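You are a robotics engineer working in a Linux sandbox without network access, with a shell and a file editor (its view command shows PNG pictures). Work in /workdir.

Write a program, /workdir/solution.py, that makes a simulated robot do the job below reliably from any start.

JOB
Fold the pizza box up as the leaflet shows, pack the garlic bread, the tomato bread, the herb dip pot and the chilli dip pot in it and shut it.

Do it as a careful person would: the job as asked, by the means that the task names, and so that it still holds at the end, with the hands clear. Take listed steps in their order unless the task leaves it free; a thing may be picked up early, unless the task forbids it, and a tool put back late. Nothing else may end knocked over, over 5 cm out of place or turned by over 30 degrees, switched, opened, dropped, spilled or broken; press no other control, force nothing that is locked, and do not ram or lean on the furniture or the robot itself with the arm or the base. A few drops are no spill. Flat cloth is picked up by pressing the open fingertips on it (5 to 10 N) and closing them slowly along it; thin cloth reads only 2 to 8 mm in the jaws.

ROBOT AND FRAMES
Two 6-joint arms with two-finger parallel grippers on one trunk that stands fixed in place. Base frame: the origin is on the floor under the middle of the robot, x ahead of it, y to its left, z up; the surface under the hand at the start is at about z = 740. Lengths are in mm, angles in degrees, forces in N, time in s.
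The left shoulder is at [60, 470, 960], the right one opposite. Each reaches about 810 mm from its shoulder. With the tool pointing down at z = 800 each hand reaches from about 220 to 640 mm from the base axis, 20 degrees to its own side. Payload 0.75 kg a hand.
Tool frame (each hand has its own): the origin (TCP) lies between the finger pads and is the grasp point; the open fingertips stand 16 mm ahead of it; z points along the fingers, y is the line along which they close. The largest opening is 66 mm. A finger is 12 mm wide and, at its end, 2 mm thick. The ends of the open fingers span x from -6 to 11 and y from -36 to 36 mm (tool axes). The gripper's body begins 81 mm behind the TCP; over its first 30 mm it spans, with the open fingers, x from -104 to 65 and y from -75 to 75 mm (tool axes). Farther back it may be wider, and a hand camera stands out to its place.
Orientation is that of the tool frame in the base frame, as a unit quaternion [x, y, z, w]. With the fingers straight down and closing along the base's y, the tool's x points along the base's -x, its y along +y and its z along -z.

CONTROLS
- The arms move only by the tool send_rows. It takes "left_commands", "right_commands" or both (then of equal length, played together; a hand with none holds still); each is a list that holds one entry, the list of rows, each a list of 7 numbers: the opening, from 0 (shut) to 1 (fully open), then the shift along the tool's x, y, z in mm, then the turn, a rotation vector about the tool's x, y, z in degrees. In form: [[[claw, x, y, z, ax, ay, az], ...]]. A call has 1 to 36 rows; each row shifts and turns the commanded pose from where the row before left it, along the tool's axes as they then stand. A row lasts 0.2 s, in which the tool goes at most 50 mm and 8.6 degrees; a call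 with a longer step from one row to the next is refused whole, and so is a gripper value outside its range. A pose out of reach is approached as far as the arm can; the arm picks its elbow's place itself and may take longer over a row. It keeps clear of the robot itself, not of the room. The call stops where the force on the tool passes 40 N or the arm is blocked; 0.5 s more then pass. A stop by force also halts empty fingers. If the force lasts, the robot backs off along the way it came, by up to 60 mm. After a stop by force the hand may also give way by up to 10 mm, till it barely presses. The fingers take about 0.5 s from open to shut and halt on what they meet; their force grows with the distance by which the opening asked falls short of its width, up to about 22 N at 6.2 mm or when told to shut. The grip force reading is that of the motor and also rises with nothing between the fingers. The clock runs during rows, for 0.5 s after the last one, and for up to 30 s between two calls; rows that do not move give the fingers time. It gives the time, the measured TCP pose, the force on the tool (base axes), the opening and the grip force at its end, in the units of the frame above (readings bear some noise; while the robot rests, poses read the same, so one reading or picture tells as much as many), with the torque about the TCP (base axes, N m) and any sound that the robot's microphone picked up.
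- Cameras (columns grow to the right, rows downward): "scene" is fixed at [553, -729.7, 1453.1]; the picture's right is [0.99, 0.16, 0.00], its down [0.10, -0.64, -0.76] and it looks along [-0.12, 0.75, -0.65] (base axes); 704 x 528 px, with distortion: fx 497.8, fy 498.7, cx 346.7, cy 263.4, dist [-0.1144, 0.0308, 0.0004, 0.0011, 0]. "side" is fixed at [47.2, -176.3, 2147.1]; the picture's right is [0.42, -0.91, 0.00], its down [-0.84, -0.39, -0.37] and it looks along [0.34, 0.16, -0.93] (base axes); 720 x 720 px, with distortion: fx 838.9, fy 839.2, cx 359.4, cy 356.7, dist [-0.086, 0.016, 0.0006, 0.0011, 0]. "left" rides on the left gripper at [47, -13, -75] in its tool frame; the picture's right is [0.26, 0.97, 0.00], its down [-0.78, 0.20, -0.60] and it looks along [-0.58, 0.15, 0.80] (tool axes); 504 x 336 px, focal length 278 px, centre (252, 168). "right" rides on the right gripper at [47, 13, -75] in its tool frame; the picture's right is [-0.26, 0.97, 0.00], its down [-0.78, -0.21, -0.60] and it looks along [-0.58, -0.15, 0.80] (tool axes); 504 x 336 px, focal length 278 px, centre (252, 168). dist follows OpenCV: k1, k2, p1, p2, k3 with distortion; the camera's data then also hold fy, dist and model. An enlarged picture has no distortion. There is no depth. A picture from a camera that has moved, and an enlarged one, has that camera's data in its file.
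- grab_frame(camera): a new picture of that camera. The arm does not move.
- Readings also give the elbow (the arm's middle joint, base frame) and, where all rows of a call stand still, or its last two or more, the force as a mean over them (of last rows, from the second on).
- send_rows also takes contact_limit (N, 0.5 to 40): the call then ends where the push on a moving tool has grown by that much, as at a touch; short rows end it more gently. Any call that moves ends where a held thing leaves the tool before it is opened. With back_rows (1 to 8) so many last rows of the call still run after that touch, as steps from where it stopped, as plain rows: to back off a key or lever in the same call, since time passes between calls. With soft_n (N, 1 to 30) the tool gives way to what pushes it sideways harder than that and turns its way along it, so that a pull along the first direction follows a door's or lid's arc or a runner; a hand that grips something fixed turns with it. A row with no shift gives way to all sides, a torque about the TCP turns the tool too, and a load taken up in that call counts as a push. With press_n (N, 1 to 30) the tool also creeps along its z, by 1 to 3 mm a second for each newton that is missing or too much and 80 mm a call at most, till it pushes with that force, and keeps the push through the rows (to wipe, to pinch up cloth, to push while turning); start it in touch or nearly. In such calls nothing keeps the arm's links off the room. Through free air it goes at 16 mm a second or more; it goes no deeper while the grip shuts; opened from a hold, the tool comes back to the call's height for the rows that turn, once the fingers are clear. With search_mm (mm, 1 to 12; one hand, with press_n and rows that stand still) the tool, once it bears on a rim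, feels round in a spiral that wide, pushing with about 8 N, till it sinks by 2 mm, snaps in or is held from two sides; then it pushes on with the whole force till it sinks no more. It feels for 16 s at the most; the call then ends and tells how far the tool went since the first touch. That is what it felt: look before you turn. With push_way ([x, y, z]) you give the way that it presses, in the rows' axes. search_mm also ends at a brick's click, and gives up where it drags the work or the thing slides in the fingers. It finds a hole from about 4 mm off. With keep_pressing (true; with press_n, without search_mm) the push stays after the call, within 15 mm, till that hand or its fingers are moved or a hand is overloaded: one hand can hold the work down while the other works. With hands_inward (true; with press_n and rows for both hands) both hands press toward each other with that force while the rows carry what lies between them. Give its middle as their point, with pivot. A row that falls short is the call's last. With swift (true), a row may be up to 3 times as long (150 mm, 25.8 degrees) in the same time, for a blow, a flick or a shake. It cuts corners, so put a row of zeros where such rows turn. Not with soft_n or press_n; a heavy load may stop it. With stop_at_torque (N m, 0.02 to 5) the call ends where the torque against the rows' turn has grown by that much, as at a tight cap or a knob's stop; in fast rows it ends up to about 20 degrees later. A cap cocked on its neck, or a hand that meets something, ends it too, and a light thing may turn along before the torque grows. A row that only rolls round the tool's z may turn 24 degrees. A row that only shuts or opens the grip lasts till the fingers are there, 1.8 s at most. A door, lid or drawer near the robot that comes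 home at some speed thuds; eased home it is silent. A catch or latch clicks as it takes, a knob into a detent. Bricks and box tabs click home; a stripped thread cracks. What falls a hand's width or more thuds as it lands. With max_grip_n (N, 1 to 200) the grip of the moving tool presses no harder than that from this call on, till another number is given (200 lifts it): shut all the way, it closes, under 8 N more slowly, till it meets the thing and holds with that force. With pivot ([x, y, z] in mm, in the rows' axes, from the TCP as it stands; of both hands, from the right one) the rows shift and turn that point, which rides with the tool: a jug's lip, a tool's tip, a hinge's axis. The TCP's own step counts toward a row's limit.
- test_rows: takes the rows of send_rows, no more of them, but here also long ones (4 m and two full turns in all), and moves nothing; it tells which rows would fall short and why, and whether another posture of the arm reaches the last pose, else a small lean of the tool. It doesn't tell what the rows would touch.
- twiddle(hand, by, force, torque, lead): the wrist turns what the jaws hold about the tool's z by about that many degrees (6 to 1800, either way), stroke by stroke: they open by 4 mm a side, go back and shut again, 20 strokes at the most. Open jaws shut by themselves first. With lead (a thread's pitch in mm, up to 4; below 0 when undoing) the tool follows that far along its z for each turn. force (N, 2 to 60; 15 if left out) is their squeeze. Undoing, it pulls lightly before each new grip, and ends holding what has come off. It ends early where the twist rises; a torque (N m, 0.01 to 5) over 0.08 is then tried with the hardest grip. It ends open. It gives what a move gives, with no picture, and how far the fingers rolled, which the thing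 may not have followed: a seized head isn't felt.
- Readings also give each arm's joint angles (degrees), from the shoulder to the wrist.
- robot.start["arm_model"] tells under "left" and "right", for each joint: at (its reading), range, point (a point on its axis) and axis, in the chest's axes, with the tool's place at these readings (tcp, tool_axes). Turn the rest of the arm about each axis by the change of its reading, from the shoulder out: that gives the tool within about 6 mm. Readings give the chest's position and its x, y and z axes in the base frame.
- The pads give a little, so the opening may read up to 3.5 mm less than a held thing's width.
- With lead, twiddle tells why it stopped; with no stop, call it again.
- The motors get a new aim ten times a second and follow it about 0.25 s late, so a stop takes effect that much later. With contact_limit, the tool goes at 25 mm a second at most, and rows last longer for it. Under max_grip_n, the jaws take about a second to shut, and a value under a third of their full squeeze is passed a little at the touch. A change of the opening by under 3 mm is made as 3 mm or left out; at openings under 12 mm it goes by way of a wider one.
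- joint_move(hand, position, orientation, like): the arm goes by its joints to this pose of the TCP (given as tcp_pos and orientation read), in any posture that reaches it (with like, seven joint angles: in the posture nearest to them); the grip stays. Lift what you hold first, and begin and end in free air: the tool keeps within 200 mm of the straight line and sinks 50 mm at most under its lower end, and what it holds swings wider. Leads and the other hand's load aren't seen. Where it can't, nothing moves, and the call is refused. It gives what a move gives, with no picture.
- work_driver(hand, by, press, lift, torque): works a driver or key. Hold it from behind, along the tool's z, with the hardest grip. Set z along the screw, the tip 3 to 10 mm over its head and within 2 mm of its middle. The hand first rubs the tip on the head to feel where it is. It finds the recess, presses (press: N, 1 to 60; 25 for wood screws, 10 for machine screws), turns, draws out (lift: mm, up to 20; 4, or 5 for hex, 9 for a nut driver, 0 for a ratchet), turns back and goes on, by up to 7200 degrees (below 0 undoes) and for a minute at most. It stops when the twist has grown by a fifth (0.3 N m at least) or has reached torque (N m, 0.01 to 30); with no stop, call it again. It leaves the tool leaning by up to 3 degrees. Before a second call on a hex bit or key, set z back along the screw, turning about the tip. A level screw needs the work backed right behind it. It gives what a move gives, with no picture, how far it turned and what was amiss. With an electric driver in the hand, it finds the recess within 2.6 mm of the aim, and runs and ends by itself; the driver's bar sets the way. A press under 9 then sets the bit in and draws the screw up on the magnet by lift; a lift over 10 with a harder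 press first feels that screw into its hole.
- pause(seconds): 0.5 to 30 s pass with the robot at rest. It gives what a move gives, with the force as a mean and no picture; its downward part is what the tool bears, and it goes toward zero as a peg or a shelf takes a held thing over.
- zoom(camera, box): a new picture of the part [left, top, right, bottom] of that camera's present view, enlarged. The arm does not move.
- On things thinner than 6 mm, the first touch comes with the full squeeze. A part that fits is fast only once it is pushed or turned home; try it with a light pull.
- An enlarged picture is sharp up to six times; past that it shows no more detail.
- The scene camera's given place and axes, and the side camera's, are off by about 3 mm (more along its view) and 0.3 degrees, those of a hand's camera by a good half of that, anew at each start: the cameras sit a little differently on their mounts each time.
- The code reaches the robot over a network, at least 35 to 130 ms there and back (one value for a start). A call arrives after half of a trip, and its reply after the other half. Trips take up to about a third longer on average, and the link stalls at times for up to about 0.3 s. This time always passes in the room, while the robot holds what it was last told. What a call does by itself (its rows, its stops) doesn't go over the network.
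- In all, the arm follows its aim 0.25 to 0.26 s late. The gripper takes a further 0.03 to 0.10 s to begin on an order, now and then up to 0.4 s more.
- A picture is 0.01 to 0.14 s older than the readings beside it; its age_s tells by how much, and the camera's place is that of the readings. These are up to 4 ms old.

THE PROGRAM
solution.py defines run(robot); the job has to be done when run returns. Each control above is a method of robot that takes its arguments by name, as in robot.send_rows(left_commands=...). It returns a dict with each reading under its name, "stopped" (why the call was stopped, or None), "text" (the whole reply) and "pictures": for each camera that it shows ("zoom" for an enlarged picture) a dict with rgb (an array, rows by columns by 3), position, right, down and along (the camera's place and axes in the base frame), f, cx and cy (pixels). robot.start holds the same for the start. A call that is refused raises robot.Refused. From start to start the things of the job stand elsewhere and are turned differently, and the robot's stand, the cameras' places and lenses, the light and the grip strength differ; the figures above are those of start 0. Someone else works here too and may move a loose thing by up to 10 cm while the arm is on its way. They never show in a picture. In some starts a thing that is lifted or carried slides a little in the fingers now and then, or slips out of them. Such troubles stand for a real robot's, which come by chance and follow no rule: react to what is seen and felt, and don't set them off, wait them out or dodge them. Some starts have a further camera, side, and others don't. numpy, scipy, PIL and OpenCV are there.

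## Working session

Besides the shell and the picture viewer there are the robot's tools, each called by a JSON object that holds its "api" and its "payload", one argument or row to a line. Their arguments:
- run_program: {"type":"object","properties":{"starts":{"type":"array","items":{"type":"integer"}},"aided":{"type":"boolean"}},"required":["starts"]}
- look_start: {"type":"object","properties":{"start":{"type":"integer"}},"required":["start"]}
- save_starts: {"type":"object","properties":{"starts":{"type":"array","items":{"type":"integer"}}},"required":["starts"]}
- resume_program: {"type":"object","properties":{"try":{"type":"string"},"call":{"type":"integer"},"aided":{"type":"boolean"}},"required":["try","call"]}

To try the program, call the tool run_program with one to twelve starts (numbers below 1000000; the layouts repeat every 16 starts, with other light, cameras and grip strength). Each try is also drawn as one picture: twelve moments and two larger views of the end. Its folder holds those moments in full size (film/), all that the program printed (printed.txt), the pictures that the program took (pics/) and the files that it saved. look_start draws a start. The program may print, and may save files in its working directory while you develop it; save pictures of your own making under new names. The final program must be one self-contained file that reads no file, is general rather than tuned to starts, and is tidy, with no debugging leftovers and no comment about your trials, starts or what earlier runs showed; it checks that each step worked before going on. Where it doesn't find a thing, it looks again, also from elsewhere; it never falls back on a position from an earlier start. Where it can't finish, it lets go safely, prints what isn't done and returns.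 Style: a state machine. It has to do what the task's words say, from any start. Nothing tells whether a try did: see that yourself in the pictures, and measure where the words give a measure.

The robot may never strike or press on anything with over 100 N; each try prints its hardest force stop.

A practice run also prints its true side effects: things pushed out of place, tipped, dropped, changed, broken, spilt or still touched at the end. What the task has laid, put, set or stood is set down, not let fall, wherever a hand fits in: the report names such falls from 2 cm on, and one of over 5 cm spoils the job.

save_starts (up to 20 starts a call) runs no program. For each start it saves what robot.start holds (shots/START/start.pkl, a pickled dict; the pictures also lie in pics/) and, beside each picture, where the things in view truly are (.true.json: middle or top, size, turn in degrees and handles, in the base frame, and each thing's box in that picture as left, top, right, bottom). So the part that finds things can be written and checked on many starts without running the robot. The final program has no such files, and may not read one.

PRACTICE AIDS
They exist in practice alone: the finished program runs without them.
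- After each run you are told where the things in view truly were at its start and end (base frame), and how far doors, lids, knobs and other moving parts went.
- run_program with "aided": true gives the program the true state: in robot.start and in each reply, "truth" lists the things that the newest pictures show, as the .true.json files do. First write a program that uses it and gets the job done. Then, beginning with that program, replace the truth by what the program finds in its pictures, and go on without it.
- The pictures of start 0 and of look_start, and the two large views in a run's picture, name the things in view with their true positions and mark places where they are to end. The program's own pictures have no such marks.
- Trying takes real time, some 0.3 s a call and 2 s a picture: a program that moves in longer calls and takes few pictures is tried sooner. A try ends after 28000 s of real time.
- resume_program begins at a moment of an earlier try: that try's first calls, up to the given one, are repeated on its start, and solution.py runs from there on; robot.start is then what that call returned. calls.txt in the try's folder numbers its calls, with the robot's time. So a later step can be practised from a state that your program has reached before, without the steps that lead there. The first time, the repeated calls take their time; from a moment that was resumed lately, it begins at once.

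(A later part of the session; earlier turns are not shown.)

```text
truly, at the start (base frame, mm): pizza box middle [387.0, 186.0, 741.0], turned 175.0 degrees; garlic bread middle [364.0, 472.0, 750.0], turned -104.0 degrees; pizza box inside top [387.0, 184.0, 743.0], turned 175.0 degrees; tomato bread middle [571.0, 475.0, 750.0], turned -109.0 degrees; herb dip pot middle [329.0, -294.0, 751.0], turned -54.0 degrees; chilli dip pot middle [624.0, -279.0, 751.0], turned -91.0 degrees; pizza box right lid wing middle [260.0, -43.0, 741.0], turned to 0.0 degrees (shut 90.0, open 0.0); pizza box wall top middle [401.0, 333.0, 741.0], turned to -0.0 degrees (shut 90.0, open 0.0); pizza box inner wall middle [403.0, 360.0, 741.0], turned to 0.0 degrees (shut 90.0, open 0.0); pizza box front wall middle [398.0, 306.0, 741.0], turned to -0.0 degrees (shut 90.0, open 0.0); pizza box right front ear middle [283.0, 318.0, 741.0], turned to -0.0 degrees (shut 90.0, open 0.0); pizza box right back ear middle [261.0, 77.0, 741.0], turned to 0.0 degrees (shut 90.0, open 0.0); pizza box lid middle [365.0, -49.0, 741.0], turned to 0.0 degrees (shut 90.0, open 0.0); pizza box back wall middle [376.0, 66.0, 741.0], turned to -0.0 degrees (shut 90.0, open 0.0); pizza box right side middle [272.0, 197.0, 741.0], turned to 0.0 degrees (shut 90.0, open 0.0); pizza box left front ear middle [513.0, 297.0, 741.0], turned to -0.0 degrees (shut 90.0, open 0.0)
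truly, at the end (base frame, mm): pizza box middle [487.0, 177.0, 742.0], turned 116.0 degrees; garlic bread middle [364.0, 472.0, 750.0], turned -104.0 degrees; pizza box inside top [486.0, 176.0, 743.0], turned 116.0 degrees; tomato bread middle [571.0, 475.0, 750.0], turned -109.0 degrees; herb dip pot middle [329.0, -294.0, 751.0], turned -54.0 degrees; chilli dip pot middle [624.0, -279.0, 751.0], turned -91.0 degrees; pizza box back wall middle [379.0, 123.0, 742.0], turned to 0.0 degrees (shut 90.0, open 0.0); pizza box right side middle [436.0, 280.0, 747.0], turned to 12.8 degrees (shut 90.0, open 0.0); pizza box left side middle [539.0, 73.0, 742.0], turned to 0.0 degrees (shut 90.0, open 0.0); pizza box front wall middle [595.0, 231.0, 744.0], turned to 4.7 degrees (shut 90.0, open 0.0); pizza box right back ear middle [329.0, 226.0, 747.0], turned to 1.3 degrees (shut 90.0, open 0.0); pizza box left back ear middle [431.0, 20.0, 742.0], turned to 1.3 degrees (shut 90.0, open 0.0); pizza box wall top middle [620.0, 243.0, 746.0], turned to 2.0 degrees (shut 90.0, open 0.0); pizza box right front ear middle [546.0, 334.0, 747.0], turned to 1.0 degrees (shut 90.0, open 0.0); pizza box left front ear middle [648.0, 128.0, 742.0], turned to 1.0 degrees (shut 90.0, open 0.0); pizza box inner wall middle [644.0, 255.0, 750.0], turned to 1.9 degrees (shut 90.0, open 0.0)
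truly, parts that move: pizza box right lid wing turns from 90 (shut) to 0 (open) degrees: 0 at the start, 0 to 1.3 on the way, 1.3 at the end; pizza box wall top turns from 90 (shut) to 0 (open) degrees: -0 at the start, -0 to 8 on the way, 2 at the end; pizza box inner wall turns from 90 (shut) to 0 (open) degrees: 0 at the start, 0 to 6.8 on the way, 1.9 at the end; pizza box front wall turns from 90 (shut) to 0 (open) degrees: -0 at the start, -0 to 16.4 on the way, 4.7 at the end; pizza box right front ear turns from 90 (shut) to 0 (open) degrees: -0 at the start, -0 to 1.2 on the way, 1 at the end; pizza box right back ear turns from 90 (shut) to 0 (open) degrees: 0 at the start, 0 to 1.3 on the way, 1.3 at the end; pizza box lid turns from 90 (shut) to 0 (open) degrees: 0 at the start, 0 to 0 on the way, -0 at the end; pizza box back wall turns from 90 (shut) to 0 (open) degrees: -0 at the start, -2.3 to 9 on the way, 0 at the end
While raising the side walls: the box does not look as expected
While raising the side walls: the right arm has no room for its move
While raising the side walls: the box does not look as expected
While raising the side walls: the box does not look as expected
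While raising the side walls: the box does not look as expected
HALT

start 10: the program ran to its end; ended at 306 s after 139 calls; force stops 0; side effects: pizza is still touched; pizza lid is still touched; pizza flap is still touched; pizza right dust is still touched; picture: runs/102_start10/film.png
truly, at the start (base frame, mm): pizza box middle [397.0, 153.0, 741.0], turned -175.0 degrees; garlic bread middle [433.0, 509.0, 750.0], turned -121.0 degrees; pizza box inside top [397.0, 152.0, 743.0], turned -175.0 degrees; tomato bread middle [650.0, 405.0, 750.0], turned -75.0 degrees; herb dip pot middle [345.0, -288.0, 751.0], turned -86.0 degrees; chilli dip pot middle [631.0, -300.0, 751.0], turned -127.0 degrees; pizza box right lid wing middle [313.0, -95.0, 741.0], turned to 0.0 degrees (shut 90.0, open 0.0); pizza box lid middle [418.0, -82.0, 741.0], turned to 0.0 degrees (shut 90.0, open 0.0); pizza box right back ear middle [293.0, 23.0, 741.0], turned to 0.0 degrees (shut 90.0, open 0.0); pizza box back wall middle [408.0, 33.0, 741.0], turned to -0.0 degrees (shut 90.0, open 0.0); pizza box lid flap middle [428.0, -192.0, 741.0], turned to 0.0 degrees (shut 90.0, open 0.0); pizza box left lid wing middle [524.0, -76.0, 741.0], turned to 0.0 degrees (shut 90.0, open 0.0); pizza box left back ear middle [523.0, 44.0, 741.0], turned to 0.0 degrees (shut 90.0, open 0.0); pizza box right side middle [282.0, 143.0, 741.0], turned to 0.0 degrees (shut 90.0, open 0.0); pizza box front wall middle [386.0, 274.0, 741.0], turned to -0.0 degrees (shut 90.0, open 0.0); pizza box wall top middle [384.0, 301.0, 741.0], turned to -0.0 degrees (shut 90.0, open 0.0)
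truly, at the end (base frame, mm): pizza box middle [356.0, 39.0, 762.0], turned 112.0 degrees; garlic bread middle [433.0, 509.0, 750.0], turned -121.0 degrees; pizza box inside top [354.0, 38.0, 763.0], turned 112.0 degrees; tomato bread middle [650.0, 405.0, 750.0], turned -75.0 degrees; herb dip pot middle [345.0, -288.0, 751.0], turned -86.0 degrees; chilli dip pot middle [631.0, -300.0, 751.0], turned -127.0 degrees; pizza box front wall middle [467.0, 85.0, 762.0], turned to 2.3 degrees (shut 90.0, open 0.0); pizza box left side middle [399.0, -66.0, 787.0], turned to -0.0 degrees (shut 90.0, open 0.0); pizza box wall top middle [493.0, 95.0, 763.0], turned to 0.0 degrees (shut 90.0, open 0.0); pizza box right side middle [313.0, 144.0, 742.0], turned to 12.6 degrees (shut 90.0, open 0.0); pizza box left front ear middle [512.0, -19.0, 786.0], turned to -0.1 degrees (shut 90.0, open 0.0); pizza box back wall middle [244.0, -6.0, 767.0], turned to 11.8 degrees (shut 90.0, open 0.0); pizza box inner wall middle [517.0, 106.0, 764.0], turned to 0.0 degrees (shut 90.0, open 0.0); pizza box right front ear middle [426.0, 190.0, 742.0], turned to 1.2 degrees (shut 90.0, open 0.0); pizza box left back ear middle [287.0, -111.0, 787.0], turned to -0.1 degrees (shut 90.0, open 0.0); pizza box right back ear middle [201.0, 98.0, 743.0], turned to 1.3 degrees (shut 90.0, open 0.0)
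truly, parts that move: pizza box right lid wing turns from 90 (shut) to 0 (open) degrees: 0 at the start, 0 to 1.4 on the way, 1.3 at the end; pizza box lid turns from 90 (shut) to 0 (open) degrees: 0 at the start, -35.2 to 0 on the way, -34.5 at the end; pizza box right back ear turns from 90 (shut) to 0 (open) degrees: 0 at the start, -9.9 to 1.3 on the way, 1.3 at the end; pizza box back wall turns from 90 (shut) to 0 (open) degrees: -0 at the start, -38.9 to 11.8 on the way, 11.8 at the end; pizza box lid flap turns from 90 (shut) to 0 (open) degrees: 0 at the start, -2.2 to 0 on the way, -2.1 at the end; pizza box left lid wing turns from 90 (shut) to 0 (open) degrees: 0 at the start, 0 to 2.2 on the way, 2.1 at the end; pizza box left back ear turns from 90 (shut) to 0 (open) degrees: 0 at the start, -0.1 to 0 on the way, -0.1 at the end; pizza box right side turns from 90 (shut) to 0 (open) degrees: 0 at the start, 0 to 14.4 on the way, 12.6 at the end
While raising the side walls: the box does not look as expected
While raising the side walls: the right arm has no room for its move
While raising the side walls: the box does not look as expected
While raising the side walls: the box does not look as expected
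While raising the side walls: the right arm has no room for its move
HALT

start 11: the program ran to its end; ended at 327 s after 190 calls; force stops 0; side effects: none; picture: runs/102_start11/film.png
truly, at the start (base frame, mm): pizza box middle [455.0, 139.0, 741.0], turned 177.0 degrees; garlic bread middle [490.0, 423.0, 750.0], turned -106.0 degrees; pizza box inside top [455.0, 138.0, 743.0], turned 177.0 degrees; tomato bread middle [626.0, 489.0, 750.0], turned -109.0 degrees; herb dip pot middle [522.0, -303.0, 751.0], turned -86.0 degrees; chilli dip pot middle [690.0, -156.0, 751.0], turned -111.0 degrees; pizza box right back ear middle [333.0, 26.0, 741.0], turned to 0.0 degrees (shut 90.0, open 0.0); pizza box right lid wing middle [336.0, -94.0, 741.0], turned to 0.0 degrees (shut 90.0, open 0.0); pizza box back wall middle [448.0, 19.0, 741.0], turned to -0.0 degrees (shut 90.0, open 0.0); pizza box lid middle [442.0, -97.0, 741.0], turned to 0.0 degrees (shut 90.0, open 0.0); pizza box right side middle [339.0, 146.0, 741.0], turned to 0.0 degrees (shut 90.0, open 0.0); pizza box inner wall middle [464.0, 314.0, 741.0], turned to 0.0 degrees (shut 90.0, open 0.0); pizza box wall top middle [463.0, 287.0, 741.0], turned to -0.0 degrees (shut 90.0, open 0.0); pizza box lid flap middle [436.0, -207.0, 741.0], turned to 0.0 degrees (shut 90.0, open 0.0); pizza box front wall middle [461.0, 260.0, 741.0], turned to -0.0 degrees (shut 90.0, open 0.0); pizza box left lid wing middle [547.0, -106.0, 741.0], turned to 0.0 degrees (shut 90.0, open 0.0)
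truly, at the end (base frame, mm): pizza box middle [455.0, 139.0, 741.0], turned 177.0 degrees; garlic bread middle [490.0, 423.0, 750.0], turned -106.0 degrees; pizza box inside top [455.0, 138.0, 743.0], turned 177.0 degrees; tomato bread middle [626.0, 489.0, 750.0], turned -109.0 degrees; herb dip pot middle [522.0, -303.0, 751.0], turned -86.0 degrees; chilli dip pot middle [690.0, -156.0, 751.0], turned -111.0 degrees; pizza box left lid wing middle [547.0, -106.0, 741.0], turned to 0.0 degrees (shut 90.0, open 0.0); pizza box lid middle [442.0, -97.0, 741.0], turned to 0.0 degrees (shut 90.0, open 0.0); pizza box left back ear middle [563.0, 13.0, 741.0], turned to 0.0 degrees (shut 90.0, open 0.0); pizza box lid flap middle [436.0, -207.0, 741.0], turned to 0.0 degrees (shut 90.0, open 0.0); pizza box back wall middle [448.0, 19.0, 741.0], turned to -0.0 degrees (shut 90.0, open 0.0); pizza box right lid wing middle [336.0, -94.0, 741.0], turned to 0.0 degrees (shut 90.0, open 0.0); pizza box right front ear middle [346.0, 268.0, 741.0], turned to -0.0 degrees (shut 90.0, open 0.0); pizza box inner wall middle [464.0, 314.0, 741.0], turned to 0.0 degrees (shut 90.0, open 0.0); pizza box left side middle [570.0, 133.0, 741.0], turned to 0.0 degrees (shut 90.0, open 0.0); pizza box wall top middle [463.0, 287.0, 741.0], turned to -0.0 degrees (shut 90.0, open 0.0)
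truly, parts that move: pizza box right back ear turns from 90 (shut) to 0 (open) degrees: 0 at the start, 0 to 0 on the way, 0 at the end; pizza box right lid wing turns from 90 (shut) to 0 (open) degrees: 0 at the start, 0 to 0 on the way, 0 at the end; pizza box back wall turns from 90 (shut) to 0 (open) degrees: -0 at the start, -0 to -0 on the way, -0 at the end; pizza box lid turns from 90 (shut) to 0 (open) degrees: 0 at the start, 0 to 0 on the way, 0 at the end; pizza box right side turns from 90 (shut) to 0 (open) degrees: 0 at the start, 0 to 0 on the way, 0 at the end; pizza box inner wall turns from 90 (shut) to 0 (open) degrees: 0 at the start, 0 to 0 on the way, 0 at the end; pizza box wall top turns from 90 (shut) to 0 (open) degrees: -0 at the start, -0 to -0 on the way, -0 at the end; pizza box lid flap turns from 90 (shut) to 0 (open) degrees: 0 at the start, 0 to 0 on the way, 0 at the end
While finding the blank: the right arm has no free way to [ 310. -440. 1000.]
While finding the blank: the right arm has no free way to [ 310. -440. 1000.]
While finding the blank: the right arm has no free way to [ 310. -440. 1000.]
While finding the blank: the right arm has no free way to [ 310. -440. 1000.]
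Not done: finding the blank, finding the breads and pots, raising the side walls, folding the ears in, raising the front wall, locking the inner wall, raising back wall and lid, folding wings and flap

start 12: the program ran to its end; ended at 1730 s after 782 calls; force stops 0; side effects: none; picture: runs/102_start12/film.png
truly, at the start (base frame, mm): pizza box middle [445.0, 136.0, 741.0], turned -179.0 degrees; garlic bread middle [468.0, 416.0, 750.0], turned -82.0 degrees; pizza box inside top [445.0, 135.0, 743.0], turned -179.0 degrees; tomato bread middle [679.0, 422.0, 750.0], turned -118.0 degrees; herb dip pot middle [532.0, -312.0, 751.0], turned -111.0 degrees; chilli dip pot middle [697.0, -290.0, 751.0], turned -123.0 degrees; pizza box right lid wing middle [345.0, -105.0, 741.0], turned to 0.0 degrees (shut 90.0, open 0.0); pizza box inner wall middle [441.0, 312.0, 741.0], turned to 0.0 degrees (shut 90.0, open 0.0); pizza box wall top middle [441.0, 285.0, 741.0], turned to -0.0 degrees (shut 90.0, open 0.0); pizza box front wall middle [442.0, 257.0, 741.0], turned to -0.0 degrees (shut 90.0, open 0.0); pizza box lid middle [451.0, -100.0, 741.0], turned to 0.0 degrees (shut 90.0, open 0.0); pizza box right back ear middle [332.0, 14.0, 741.0], turned to 0.0 degrees (shut 90.0, open 0.0); pizza box right front ear middle [327.0, 256.0, 741.0], turned to -0.0 degrees (shut 90.0, open 0.0); pizza box back wall middle [448.0, 16.0, 741.0], turned to -0.0 degrees (shut 90.0, open 0.0); pizza box lid flap middle [453.0, -211.0, 741.0], turned to 0.0 degrees (shut 90.0, open 0.0); pizza box left front ear middle [558.0, 262.0, 741.0], turned to -0.0 degrees (shut 90.0, open 0.0)
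truly, at the end (base frame, mm): pizza box middle [408.0, 223.0, 741.0], turned -179.0 degrees; garlic bread middle [439.0, 255.0, 753.0], turned -179.0 degrees; pizza box inside top [408.0, 221.0, 743.0], turned -179.0 degrees; tomato bread middle [368.0, 251.0, 753.0], turned -179.0 degrees; herb dip pot middle [448.0, 173.0, 754.0], turned -108.0 degrees; chilli dip pot middle [376.0, 168.0, 754.0], turned -62.0 degrees; pump barrel middle [455.0, -382.0, 794.0], turned -90.0 degrees; pump plunger middle [455.0, -438.0, 811.0], turned -90.0 degrees; pump barrel middle [455.0, -492.0, 794.0], turned -90.0 degrees; pizza box wall top middle [406.0, 317.0, 790.0], turned to 85.2 degrees (shut 90.0, open 0.0); pizza box right front ear middle [344.0, 315.0, 766.0], turned to 89.6 degrees (shut 90.0, open 0.0); pump plunger middle [455.0, -548.0, 811.0], turned -90.0 degrees; pizza box front wall middle [406.0, 320.0, 766.0], turned to 89.4 degrees (shut 90.0, open 0.0); pizza box inner wall middle [406.0, 313.0, 766.0], turned to 93.9 degrees (shut 90.0, open 0.0); pizza box lid flap middle [406.0, 308.0, 765.0], turned to 85.9 degrees (shut 90.0, open 0.0); pizza box left front ear middle [469.0, 318.0, 766.0], turned to 89.6 degrees (shut 90.0, open 0.0)
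truly, parts that move: pizza box right lid wing turns from 90 (shut) to 0 (open) degrees: 0 at the start, 0 to 165.3 on the way, 97.6 at the end; pizza box inner wall turns from 90 (shut) to 0 (open) degrees: 0 at the start, -4.6 to 105.4 on the way, 93.9 at the end; pizza box wall top turns from 90 (shut) to 0 (open) degrees: -0 at the start, -0.1 to 97.3 on the way, 85.2 at the end; pizza box front wall turns from 90 (shut) to 0 (open) degrees: -0 at the start, -0.5 to 90.5 on the way, 89.4 at the end; pizza box lid turns from 90 (shut) to 0 (open) degrees: 0 at the start, -6.5 to 94.2 on the way, 93.8 at the end; pizza box right back ear turns from 90 (shut) to 0 (open) degrees: 0 at the start, -27.9 to 153.5 on the way, 89.9 at the end; pizza box right front ear turns from 90 (shut) to 0 (open) degrees: -0 at the start, -27.9 to 155.6 on the way, 89.6 at the end; pizza box back wall turns from 90 (shut) to 0 (open) degrees: -0 at the start, -0.1 to 90.6 on the way, 87.7 at the end
Not done: bringing the lid over, shutting the lid, the last check

start 13: the program ran to its end; ended at 1477 s after 674 calls; force stops 2, the hardest at 40 N; side effects: none; picture: runs/102_start13/film.png
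truly, at the start (base frame, mm): pizza box middle [445.0, 60.0, 741.0], turned 147.0 degrees; garlic bread middle [399.0, 368.0, 750.0], turned -75.0 degrees; pizza box inside top [444.0, 59.0, 743.0], turned 147.0 degrees; tomato bread middle [520.0, 385.0, 750.0], turned -117.0 degrees; herb dip pot middle [445.0, -292.0, 751.0], turned -77.0 degrees; chilli dip pot middle [638.0, -287.0, 751.0], turned -108.0 degrees; pizza box back wall middle [379.0, -41.0, 741.0], turned to -0.0 degrees (shut 90.0, open 0.0); pizza box lid middle [316.0, -138.0, 741.0], turned to 0.0 degrees (shut 90.0, open 0.0); pizza box right lid wing middle [226.0, -83.0, 741.0], turned to 0.0 degrees (shut 90.0, open 0.0); pizza box right back ear middle [283.0, 22.0, 741.0], turned to 0.0 degrees (shut 90.0, open 0.0); pizza box left lid wing middle [403.0, -198.0, 741.0], turned to 0.0 degrees (shut 90.0, open 0.0); pizza box left back ear middle [476.0, -104.0, 741.0], turned to 0.0 degrees (shut 90.0, open 0.0); pizza box lid flap middle [255.0, -231.0, 741.0], turned to 0.0 degrees (shut 90.0, open 0.0); pizza box right side middle [348.0, 123.0, 741.0], turned to 0.0 degrees (shut 90.0, open 0.0); pizza box right front ear middle [415.0, 226.0, 741.0], turned to -0.0 degrees (shut 90.0, open 0.0); pizza box left side middle [542.0, -3.0, 741.0], turned to 0.0 degrees (shut 90.0, open 0.0)
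truly, at the end (base frame, mm): pizza box middle [417.0, 172.0, 741.0], turned -179.0 degrees; garlic bread middle [399.0, 368.0, 750.0], turned -75.0 degrees; pizza box inside top [417.0, 170.0, 743.0], turned -179.0 degrees; tomato bread middle [520.0, 385.0, 750.0], turned -117.0 degrees; herb dip pot middle [446.0, -316.0, 751.0], turned -78.0 degrees; chilli dip pot middle [638.0, -287.0, 751.0], turned -108.0 degrees; pizza box lid flap middle [422.0, -161.0, 763.0], turned to 74.1 degrees (shut 90.0, open 0.0); pizza box right lid wing middle [338.0, -69.0, 761.0], turned to 102.1 degrees (shut 90.0, open 0.0); pizza box lid middle [421.0, -64.0, 743.0], turned to 0.1 degrees (shut 90.0, open 0.0); pizza box left lid wing middle [504.0, -66.0, 761.0], turned to 102.6 degrees (shut 90.0, open 0.0); pump barrel middle [355.0, -382.0, 794.0], turned -90.0 degrees; pizza box wall top middle [416.0, 265.0, 789.0], turned to 90.7 degrees (shut 90.0, open 0.0); pump plunger middle [355.0, -438.0, 811.0], turned -90.0 degrees; pizza box right front ear middle [353.0, 264.0, 766.0], turned to 89.6 degrees (shut 90.0, open 0.0); pizza box back wall middle [419.0, 51.0, 742.0], turned to 0.4 degrees (shut 90.0, open 0.0); pizza box front wall middle [416.0, 269.0, 766.0], turned to 89.4 degrees (shut 90.0, open 0.0)
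truly, parts that move: pizza box back wall turns from 90 (shut) to 0 (open) degrees: -0 at the start, -1.2 to 83.3 on the way, 0.4 at the end; pizza box lid turns from 90 (shut) to 0 (open) degrees: 0 at the start, -0.6 to 6.6 on the way, 0.1 at the end; pizza box right lid wing turns from 90 (shut) to 0 (open) degrees: 0 at the start, 0 to 171.6 on the way, 102.1 at the end; pizza box right back ear turns from 90 (shut) to 0 (open) degrees: 0 at the start, -35 to 152.7 on the way, 89.1 at the end; pizza box left lid wing turns from 90 (shut) to 0 (open) degrees: 0 at the start, 0 to 172 on the way, 102.6 at the end; pizza box left back ear turns from 90 (shut) to 0 (open) degrees: 0 at the start, -25.2 to 150.4 on the way, 88.4 at the end; pizza box lid flap turns from 90 (shut) to 0 (open) degrees: 0 at the start, -19.6 to 126.1 on the way, 74.1 at the end; pizza box right side turns from 90 (shut) to 0 (open) degrees: 0 at the start, 0 to 148.4 on the way, 89.3 at the end
While raising the side walls: stopped in row 9 (right hand): the force on the tool passed its limit at 40 N (the readings are from after the stop); the commanded pose is now the measured one
While lifting the lid off the table: there is no place for the box that suits the next move
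While lifting the lid off the table: there is no place for the box that suits the next move
While lifting the lid off the table: there is no place for the box that suits the next move
While lifting the lid off the table: there is no place for the box that suits the next move
HALT

start 14: the program ran to its end; ended at 385 s after 190 calls; force stops 2, the hardest at 40 N; side effects: none; picture: runs/102_start14/film.png
truly, at the start (base frame, mm): pizza box middle [455.0, 100.0, 741.0], turned 163.0 degrees; garlic bread middle [469.0, 411.0, 750.0], turned -103.0 degrees; pizza box inside top [454.0, 99.0, 743.0], turned 163.0 degrees; tomato bread middle [616.0, 493.0, 750.0], turned -100.0 degrees; herb dip pot middle [501.0, -279.0, 751.0], turned -78.0 degrees; chilli dip pot middle [679.0, -256.0, 751.0], turned -104.0 degrees; pizza box lid middle [386.0, -126.0, 741.0], turned to 0.0 degrees (shut 90.0, open 0.0); pizza box right lid wing middle [283.0, -98.0, 741.0], turned to 0.0 degrees (shut 90.0, open 0.0); pizza box lid flap middle [353.0, -232.0, 741.0], turned to 0.0 degrees (shut 90.0, open 0.0); pizza box back wall middle [419.0, -15.0, 741.0], turned to -0.0 degrees (shut 90.0, open 0.0); pizza box right back ear middle [309.0, 19.0, 741.0], turned to 0.0 degrees (shut 90.0, open 0.0); pizza box right front ear middle [380.0, 251.0, 741.0], turned to -0.0 degrees (shut 90.0, open 0.0); pizza box left lid wing middle [486.0, -160.0, 741.0], turned to 0.0 degrees (shut 90.0, open 0.0); pizza box right side middle [344.0, 134.0, 741.0], turned to 0.0 degrees (shut 90.0, open 0.0); pizza box front wall middle [490.0, 216.0, 741.0], turned to -0.0 degrees (shut 90.0, open 0.0); pizza box wall top middle [498.0, 242.0, 741.0], turned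 to -0.0 degrees (shut 90.0, open 0.0)
truly, at the end (base frame, mm): pizza box middle [320.0, 420.0, 832.0], turned -10.0 degrees; garlic bread middle [474.0, 411.0, 750.0], turned -105.0 degrees; pizza box inside top [321.0, 422.0, 831.0], turned -10.0 degrees; tomato bread middle [616.0, 493.0, 750.0], turned -100.0 degrees; herb dip pot middle [501.0, -279.0, 751.0], turned -78.0 degrees; chilli dip pot middle [679.0, -256.0, 751.0], turned -104.0 degrees; pizza box front wall middle [299.0, 339.0, 919.0], turned to -0.1 degrees (shut 90.0, open 0.0); pizza box wall top middle [294.0, 321.0, 939.0], turned to 0.0 degrees (shut 90.0, open 0.0); pizza box inner wall middle [289.0, 303.0, 958.0], turned to -0.0 degrees (shut 90.0, open 0.0); pizza box right front ear middle [411.0, 322.0, 934.0], turned to 0.4 degrees (shut 90.0, open 0.0); pizza box left front ear middle [185.0, 358.0, 910.0], turned to -1.0 degrees (shut 90.0, open 0.0); pizza box right side middle [434.0, 404.0, 845.0], turned to 14.1 degrees (shut 90.0, open 0.0); pizza box left side middle [207.0, 440.0, 822.0], turned to -0.0 degrees (shut 90.0, open 0.0); pump barrel middle [405.0, -382.0, 794.0], turned -90.0 degrees; pump plunger middle [405.0, -438.0, 811.0], turned -90.0 degrees; pump barrel middle [405.0, -492.0, 794.0], turned -90.0 degrees
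truly, parts that move: pizza box lid turns from 90 (shut) to 0 (open) degrees: 0 at the start, -21.1 to 0 on the way, -16.9 at the end; pizza box right lid wing turns from 90 (shut) to 0 (open) degrees: 0 at the start, -0.3 to 0.3 on the way, -0.3 at the end; pizza box lid flap turns from 90 (shut) to 0 (open) degrees: 0 at the start, -1.6 to 0.4 on the way, -0.9 at the end; pizza box back wall turns from 90 (shut) to 0 (open) degrees: -0 at the start, -140 to -0 on the way, -115.8 at the end; pizza box right back ear turns from 90 (shut) to 0 (open) degrees: 0 at the start, 0 to 24 on the way, 12.2 at the end; pizza box right front ear turns from 90 (shut) to 0 (open) degrees: -0 at the start, -0 to 0.4 on the way, 0.4 at the end; pizza box left lid wing turns from 90 (shut) to 0 (open) degrees: 0 at the start, -5.2 to 0.4 on the way, -1.2 at the end; pizza box right side turns from 90 (shut) to 0 (open) degrees: 0 at the start, 0 to 14.1 on the way, 14.1 at the end
While raising the side walls: the box does not look as expected
While raising the side walls: the right arm has no room for its move
While raising the side walls: the left arm has no room for its move
While raising the side walls: the left arm has no room for its move
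While raising the side walls: the left arm has no room for its move
HALT

start 15: the program ran to its end; ended at 331 s after 190 calls; force stops 0; side effects: none; picture: runs/102_start15/film.png
truly, at the start (base frame, mm): pizza box middle [447.0, 134.0, 741.0], turned -176.0 degrees; garlic bread middle [465.0, 433.0, 750.0], turned -69.0 degrees; pizza box inside top [448.0, 132.0, 743.0], turned -176.0 degrees; tomato bread middle [642.0, 459.0, 750.0], turned -116.0 degrees; herb dip pot middle [453.0, -312.0, 751.0], turned -82.0 degrees; chilli dip pot middle [661.0, -163.0, 751.0], turned -134.0 degrees; pizza box right back ear middle [340.0, 6.0, 741.0], turned to 0.0 degrees (shut 90.0, open 0.0); pizza box right lid wing middle [357.0, -112.0, 741.0], turned to 0.0 degrees (shut 90.0, open 0.0); pizza box back wall middle [455.0, 13.0, 741.0], turned to -0.0 degrees (shut 90.0, open 0.0); pizza box inner wall middle [436.0, 308.0, 741.0], turned to 0.0 degrees (shut 90.0, open 0.0); pizza box lid middle [463.0, -102.0, 741.0], turned to 0.0 degrees (shut 90.0, open 0.0); pizza box wall top middle [438.0, 281.0, 741.0], turned to -0.0 degrees (shut 90.0, open 0.0); pizza box front wall middle [440.0, 254.0, 741.0], turned to -0.0 degrees (shut 90.0, open 0.0); pizza box right side middle [332.0, 126.0, 741.0], turned to 0.0 degrees (shut 90.0, open 0.0); pizza box right front ear middle [324.0, 248.0, 741.0], turned to -0.0 degrees (shut 90.0, open 0.0); pizza box left front ear middle [555.0, 263.0, 741.0], turned to -0.0 degrees (shut 90.0, open 0.0)
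truly, at the end (base frame, mm): pizza box middle [447.0, 134.0, 741.0], turned -176.0 degrees; garlic bread middle [465.0, 433.0, 750.0], turned -69.0 degrees; pizza box inside top [448.0, 132.0, 743.0], turned -176.0 degrees; tomato bread middle [642.0, 459.0, 750.0], turned -116.0 degrees; herb dip pot middle [453.0, -312.0, 751.0], turned -82.0 degrees; chilli dip pot middle [661.0, -163.0, 751.0], turned -134.0 degrees; pizza box left lid wing middle [569.0, -99.0, 741.0], turned to 0.0 degrees (shut 90.0, open 0.0); pizza box lid middle [463.0, -102.0, 741.0], turned to 0.0 degrees (shut 90.0, open 0.0); pizza box lid flap middle [470.0, -213.0, 741.0], turned to 0.0 degrees (shut 90.0, open 0.0); pizza box left back ear middle [570.0, 21.0, 741.0], turned to 0.0 degrees (shut 90.0, open 0.0); pizza box back wall middle [455.0, 13.0, 741.0], turned to -0.0 degrees (shut 90.0, open 0.0); pizza box right lid wing middle [357.0, -112.0, 741.0], turned to 0.0 degrees (shut 90.0, open 0.0); pizza box inner wall middle [436.0, 308.0, 741.0], turned to 0.0 degrees (shut 90.0, open 0.0); pizza box right front ear middle [324.0, 248.0, 741.0], turned to -0.0 degrees (shut 90.0, open 0.0); pizza box wall top middle [438.0, 281.0, 741.0], turned to -0.0 degrees (shut 90.0, open 0.0); pizza box right back ear middle [340.0, 6.0, 741.0], turned to 0.0 degrees (shut 90.0, open 0.0)
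truly, parts that move: pizza box right back ear turns from 90 (shut) to 0 (open) degrees: 0 at the start, 0 to 0 on the way, 0 at the end; pizza box right lid wing turns from 90 (shut) to 0 (open) degrees: 0 at the start, 0 to 0 on the way, 0 at the end; pizza box back wall turns from 90 (shut) to 0 (open) degrees: -0 at the start, -0 to -0 on the way, -0 at the end; pizza box inner wall turns from 90 (shut) to 0 (open) degrees: 0 at the start, 0 to 0 on the way, 0 at the end; pizza box lid turns from 90 (shut) to 0 (open) degrees: 0 at the start, 0 to 0 on the way, 0 at the end; pizza box wall top turns from 90 (shut) to 0 (open) degrees: -0 at the start, -0 to -0 on the way, -0 at the end; pizza box front wall turns from 90 (shut) to 0 (open) degrees: -0 at the start, -0 to -0 on the way, -0 at the end; pizza box right side turns from 90 (shut) to 0 (open) degrees: 0 at the start, 0 to 0 on the way, 0 at the end
While finding the blank: the right arm has no free way to [ 310. -440. 1000.]
While finding the blank: the right arm has no free way to [ 310. -440. 1000.]
While finding the blank: the right arm has no free way to [ 310. -440. 1000.]
While finding the blank: the right arm has no free way to [ 310. -440. 1000.]
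Not done: finding the blank, finding the breads and pots, raising the side walls, folding the ears in, raising the front wall, locking the inner wall, raising back wall and lid, folding wings and flap
```

```bash
cd /workdir && cp -r src backup/src_102 && ls && wc -l src/*.py && ls runs | tail -20 && cat dev/log.sh && cat build.sh
```

```text
__pycache__
backup
build.sh
dev
exp
old
pics
runs
shots
solution.py
src
start0
t1.py
t2.py
t3.py
t4.py
t5.py
t6.py
t7.py
t8.py
t9.py
   163 src/a_geom.py
    99 src/b_cam.py
   300 src/c_box.py
   151 src/d_room.py
   276 src/e_arm.py
   337 src/f_work.py
   416 src/g_fold.py
   356 src/m_job.py
  2098 total
095_start5
095_start6
096_start2
097_start2
098_start2
099_start4
100_start2
101_start2
102_start1
102_start10
102_start11
102_start12
102_start13
102_start14
102_start15
102_start3
102_start5
102_start7
102_start8
102_start9
#!/bin/bash
# log.sh [run] : the log without plain looks
R=$(ls -d /workdir/runs/$1* | tail -1)
grep -v "^  look.*] *$" $R/log.txt | sed -e 's/ real=[0-9]*//' -e 's/\[ */[/g' -e 's/  */ /g' | cut -c1-${2:-170}
#!/bin/bash
# build.sh dev "DEV.update(...)" : dev build;  build.sh : final build
cd /workdir
if [ -n "$1" ]; then (cat src/*.py dev/dev.py; echo "$2") > solution.py; else cat src/*.py | grep -v 'DEBUG' > solution.py; fi
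python3 -m py_compile solution.py
```

```bash
cd /workdir && cat src/a_geom.py src/b_cam.py
```

```text
"""Folds a pizza box from its blank, packs two breads and two dip pots in it and shuts it."""
import math
from collections import Counter, namedtuple
from contextlib import suppress

import cv2
import numpy as np
from scipy.ndimage import distance_transform_edt, map_coordinates
from scipy.optimize import least_squares
from scipy.spatial.distance import cdist
from scipy.spatial.transform import Rotation

TABLE = 740.0
X, Y, Z = np.eye(3)
HANDS = ("left", "right")


class Trouble(Exception):
    """A move has not gone as planned."""


class Stopped(Trouble):
    """The robot has cut a move short."""


class NoRoom(Trouble):
    """A move cannot be made wherever the box is put."""


# ------------------------------------------------------------------ geometry

def vec(*a):
    return np.array(a, float)


def unit(v):
    v = np.asarray(v, float)
    return v / np.linalg.norm(v)


def sin(deg):
    return math.sin(math.radians(deg))


def cos(deg):
    return math.cos(math.radians(deg))


def cross(a, b):
    return vec(a[1] * b[2] - a[2] * b[1], a[2] * b[0] - a[0] * b[2], a[0] * b[1] - a[1] * b[0])


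def turn(axis, deg):
    return cv2.Rodrigues(unit(axis) * math.radians(deg))[0]


def rotvec(R):
    return np.degrees(Rotation.from_matrix(R).as_rotvec())


def from_rotvec(w):
    return cv2.Rodrigues(np.radians(w))[0]


def rx(a):
    c, s = math.cos(a), math.sin(a)
    return np.array([[1, 0, 0], [0, c, -s], [0, s, c]])


def ry(a):
    c, s = math.cos(a), math.sin(a)
    return np.array([[c, 0, s], [0, 1, 0], [-s, 0, c]])


def rz(a):
    c, s = math.cos(a), math.sin(a)
    return np.array([[c, -s, 0], [s, c, 0], [0, 0, 1]])


def axes(housing, lean=None):
    """The tool's axes with the fingers down and its motor housing toward a level direction.

    With `lean`, the wrist leans toward that vector by as many degrees as it is long."""
    R = np.column_stack([-housing, cross(Z, housing), -Z])
    if lean is not None and np.any(lean):
        R = turn(cross(Z, lean), np.linalg.norm(lean)) @ R
    return R


def jacobian(f, x, step=0.01):
    r = f(x)
    return r, np.column_stack([(f(x + step * e) - r) / step for e in np.eye(len(x))])


# ---------------------------------------------------------------- kinematics

MIRROR = {"left": vec(-1, 1, 1, -1, 1, -1), "right": np.ones(6)}
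LOW = np.radians([-175, -104, 2, -175, -105, -175])
HIGH = np.radians([175, 70, 178, 175, 126, 175])
UPPER, FORE, HAND = vec(60, 0, 300), 300.0, 199.8
FLANGE = np.array([[0, 0, 1], [0, 1, 0], [-1, 0, 0.0]])
ERROR_SPREAD = np.r_[1.5, 0.7, 0.7, 4, 2, 4, 5, 5, 3, 4, 2, 2, 1, 1, 1, 2, 2, 2, 0.2, 0.2, 0.2]
STIFFNESS = vec(2.0, 4.6, 4.0, 1.65, 2.2, 0.5)
NO_ERROR = np.zeros(len(ERROR_SPREAD))


def links(shoulder, q, e=NO_ERROR):
    """Elbow, wrist, TCP, tool axes and joint axes of an arm whose build is off by e."""
    q = q + np.radians(e[:6])
    r1 = rz(q[0])
    r2 = r1 @ ry(q[1])
    r3 = r2 @ ry(q[2] - math.pi / 2)
    r4 = r3 @ rx(q[3])
    r5 = r4 @ ry(q[4])
    r6 = r5 @ rx(q[5])
    elbow = shoulder + e[6:9] + r1[:, 0] * e[9] + r2 @ UPPER + r2[:, 2] * e[10]
    wrist = elbow + r3[:, 0] * (FORE + e[11]) + r4 @ e[12:15]
    R = r6 @ FLANGE
    tcp = wrist + R[:, 2] * HAND + R @ e[15:18]
    if e is not NO_ERROR:
        R = R @ from_rotvec(e[18:])
    return elbow, wrist, tcp, R, np.array([Z, r2[:, 1], r3[:, 1], r4[:, 0], r5[:, 1], r6[:, 0]])


def forward(shoulder, q, e=NO_ERROR):
    return links(shoulder, q, e)[2:4]


def inverse(shoulder, p, R, like):
    """The joint angles of a pose with the wrist set as in `like`, or None if it is out of reach."""
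    w = p - HAND * R[:, 2] - shoulder
    out = math.hypot(w[0], w[1])
    d, upper, bend = math.hypot(out, w[2]), np.linalg.norm(UPPER), math.atan2(UPPER[0], UPPER[2])
    if not 100 < d < upper + FORE - 0.1:
        return None
    q1 = math.atan2(w[1], w[0])
    q2 = math.atan2(out, w[2]) - math.acos((upper**2 + d * d - FORE**2) / (2 * upper * d)) - bend
    q3 = math.pi - math.acos((upper**2 + FORE**2 - d * d) / (2 * upper * FORE)) + bend
    M = (rz(q1) @ ry(q2 + q3 - math.pi / 2)).T @ R @ FLANGE.T
    q = vec(q1, q2, q3, math.atan2(M[1, 0], -M[2, 0]), math.acos(max(-1, min(1, M[0, 0]))),
            math.atan2(M[0, 1], M[0, 2]))
    if like[4] < 0:
        q[3:] = q[3] - math.copysign(math.pi, q[3]), -q[4], q[5] + math.pi
    q[5] += 2 * math.pi * round((like[5] - q[5]) / (2 * math.pi))
    return q


def give_way(shoulder, q, force):
    """How far each joint's aim has to lie beyond it for the fingertips to push with a force."""
    elbow, wrist, tcp, R, axes = links(shoulder, q)
    levers = (tcp + 16 * R[:, 2] - np.array([shoulder, shoulder, elbow, wrist, wrist, wrist])) / 1000
    return np.radians((np.cross(levers, force) * axes).sum(1) / STIFFNESS)


def sag_and_friction(shoulder, q):
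    """How far each joint gives way to the arm's weight, and half of its dead band."""
    elbow, wrist, tcp, R, axes = links(shoulder, q)
    arms = np.array([elbow - shoulder, wrist - elbow, tcp - wrist, 100 * R[:, 0]]) / 1000
    give = np.array([[0, 0, 0, 0], [3.35, 2.05, 0.88, 0], [0, 1.58, 0.65, 0],
                     [0, 0, 2.47, -0.91], [0, 0, 1.85, -1.07], [0, 0, 0, 0]])
    sag = (np.cross(give @ arms, -Z) * axes).sum(1)
    return np.radians(sag), np.radians([0.26, 0.13 + 0.51 * abs(sag[1]), 0.45, 0.17, 0.15, 0.3])

# ------------------------------------------------------------------- cameras

class View:
    """A picture, what its colours tell, and the camera that took it."""

    def __init__(self, picture):
        self.rgb = np.asarray(picture["rgb"])
        self.p = np.array(picture["position"], float)
        self.R = np.column_stack([picture["right"], picture["down"], picture["along"]])
        self.f = vec(picture["f"], picture.get("fy", picture["f"]))
        self.c = vec(picture["cx"], picture["cy"])
        self.dist = np.array(picture["dist"], float) if "dist" in picture else None
        self.size = vec(*self.rgb.shape[1::-1])
        self.doubt = vec(1.5, 1.5, 1.5)
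        self.smooth = cv2.GaussianBlur(self.rgb.astype(np.float32), (0, 0), 0.7)
        bright = self.smooth.sum(-1)
        self.light = np.log(bright + 40)
        self.warm = self.smooth[..., 0] - self.smooth[..., 2]
        tint = self.warm / (bright + 60)
        robot = ((self.smooth.max(-1) < 75) & (np.abs(self.warm) < 16)).astype(np.uint8)
        self.hidden = cv2.dilate(cv2.erode(robot, np.ones((5, 5))), np.ones((11, 11)))
        self.card = np.clip((tint - 0.06) / 0.04, 0, 1)
        self.table = np.clip((-tint - 0.05) / 0.04, 0, 1) * (self.smooth[..., 2] > self.smooth[..., 1])
        evidence = (1.25 * self.card - 0.75 * self.table - 0.25) * (1 - self.hidden)
        self.evidence = cv2.resize(evidence.astype(np.float32), None, fx=0.5, fy=0.5, interpolation=cv2.INTER_AREA)

    def placed(self, p, R):
        other = object.__new__(View)
        other.__dict__.update(self.__dict__, p=p, R=R)
        return other

    def moved(self, x, about):
        """The view from a camera that is shifted by x[:3] and turned by x[3:] about a point."""
        R = from_rotvec(x[3:])
        return self.placed(about + R @ (self.p - about) + x[:3], R @ self.R)

    def depth(self, P):
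        return (P - self.p) @ self.R[:, 2]

    def project(self, P):
        d = (P - self.p) @ self.R
        a = d[..., :2] / np.maximum(d[..., 2:], 1e-3)
        if self.dist is not None:
            k1, k2, p1, p2, k3 = self.dist
            x, y = np.clip(a[..., 0], -1.5, 1.5), np.clip(a[..., 1], -1.5, 1.5)
            r = x * x + y * y
            s = 1 + k1 * r + k2 * r * r + k3 * r**3
            a = np.stack([x * s + 2 * p1 * x * y + p2 * (r + 2 * x * x),
                          y * s + p1 * (r + 2 * y * y) + 2 * p2 * x * y], -1)
        return self.c + self.f * a

    def normals(self, P, along, out):
        """Pixels of edge points, and the picture's unit vectors across the edge, to the side `out`."""
        q = self.project(P)
        n = (self.project(P + along) - q)[:, ::-1] * [1, -1]
        n /= np.maximum(np.linalg.norm(n, axis=1), 1e-9)[:, None]
        return q, n * np.where(((self.project(P + out) - q) * n).sum(1) < 0, -1, 1)[:, None]

    def mask(self, polygons, scale=1.0):
        """The pixels that some flat polygons cover."""
        mask = np.zeros((self.size[::-1] * scale).round().astype(int), np.uint8)
        for P in polygons:
            d = self.depth(P) - 20
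            if d.min() < 0:
                ahead = []
                for a, b, da, db in zip(P, np.roll(P, -1, 0), d, np.roll(d, -1)):
                    ahead += [a] * int(da > 0) + [a + (b - a) * da / (da - db + 1e-9)] * int(da * db < 0)
                P = np.array(ahead)
            if len(P):
                cv2.fillPoly(mask, [((self.project(P) * scale - 0.5) * 16).astype(np.int32)], 1, shift=4)
        return mask

    def from_above(self, image, corner, shape, mm, z):
        """An image as it lies on a level plane, zero where unseen. Index i runs along x, j along y."""
        i, j = np.indices(shape)
        q = self.project(np.stack([corner[0] + mm * i, corner[1] + mm * j, np.full(shape, z)], -1)) - 0.5
        return cv2.remap(image.astype(np.float32), np.clip(q, -9, 9999).astype(np.float32), None, cv2.INTER_LINEAR)


def sample(image, pixels, order=1, outside=np.nan):
    return map_coordinates(image, [pixels[..., 1] - 0.5, pixels[..., 0] - 0.5], order=order, cval=outside)


def falls(image, hidden, q, n, reach):
    """Offsets along the normals, and how steeply the image falls at each."""
    s = np.arange(-reach - 1.5, reach + 1.6, 0.5)
    line = q[:, None] + s[None, :, None] * n[:, None]
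    profile = sample(image, line)
    return s[2:-2], np.nan_to_num(profile[:, :-4] - profile[:, 4:]) * (sample(hidden, line[:, 2:-2], 0, 1) == 0)


def steepest(s, fall, least):
    """The offset of the steepest near fall along each normal, and which of them are clear edges."""
    k = np.clip(np.argmax(fall * np.exp(-(s / s[-1])**2 / 2), 1), 1, len(s) - 2)
    a, b, c = (fall[np.arange(len(k)), k + i] for i in (-1, 0, 1))
    offset = s[k] + 0.25 * np.clip((a - c) / np.minimum(a - 2 * b + c, -1e-6), -2, 2)
    return offset, (b > least) & (a > 0) & (c > 0)
```

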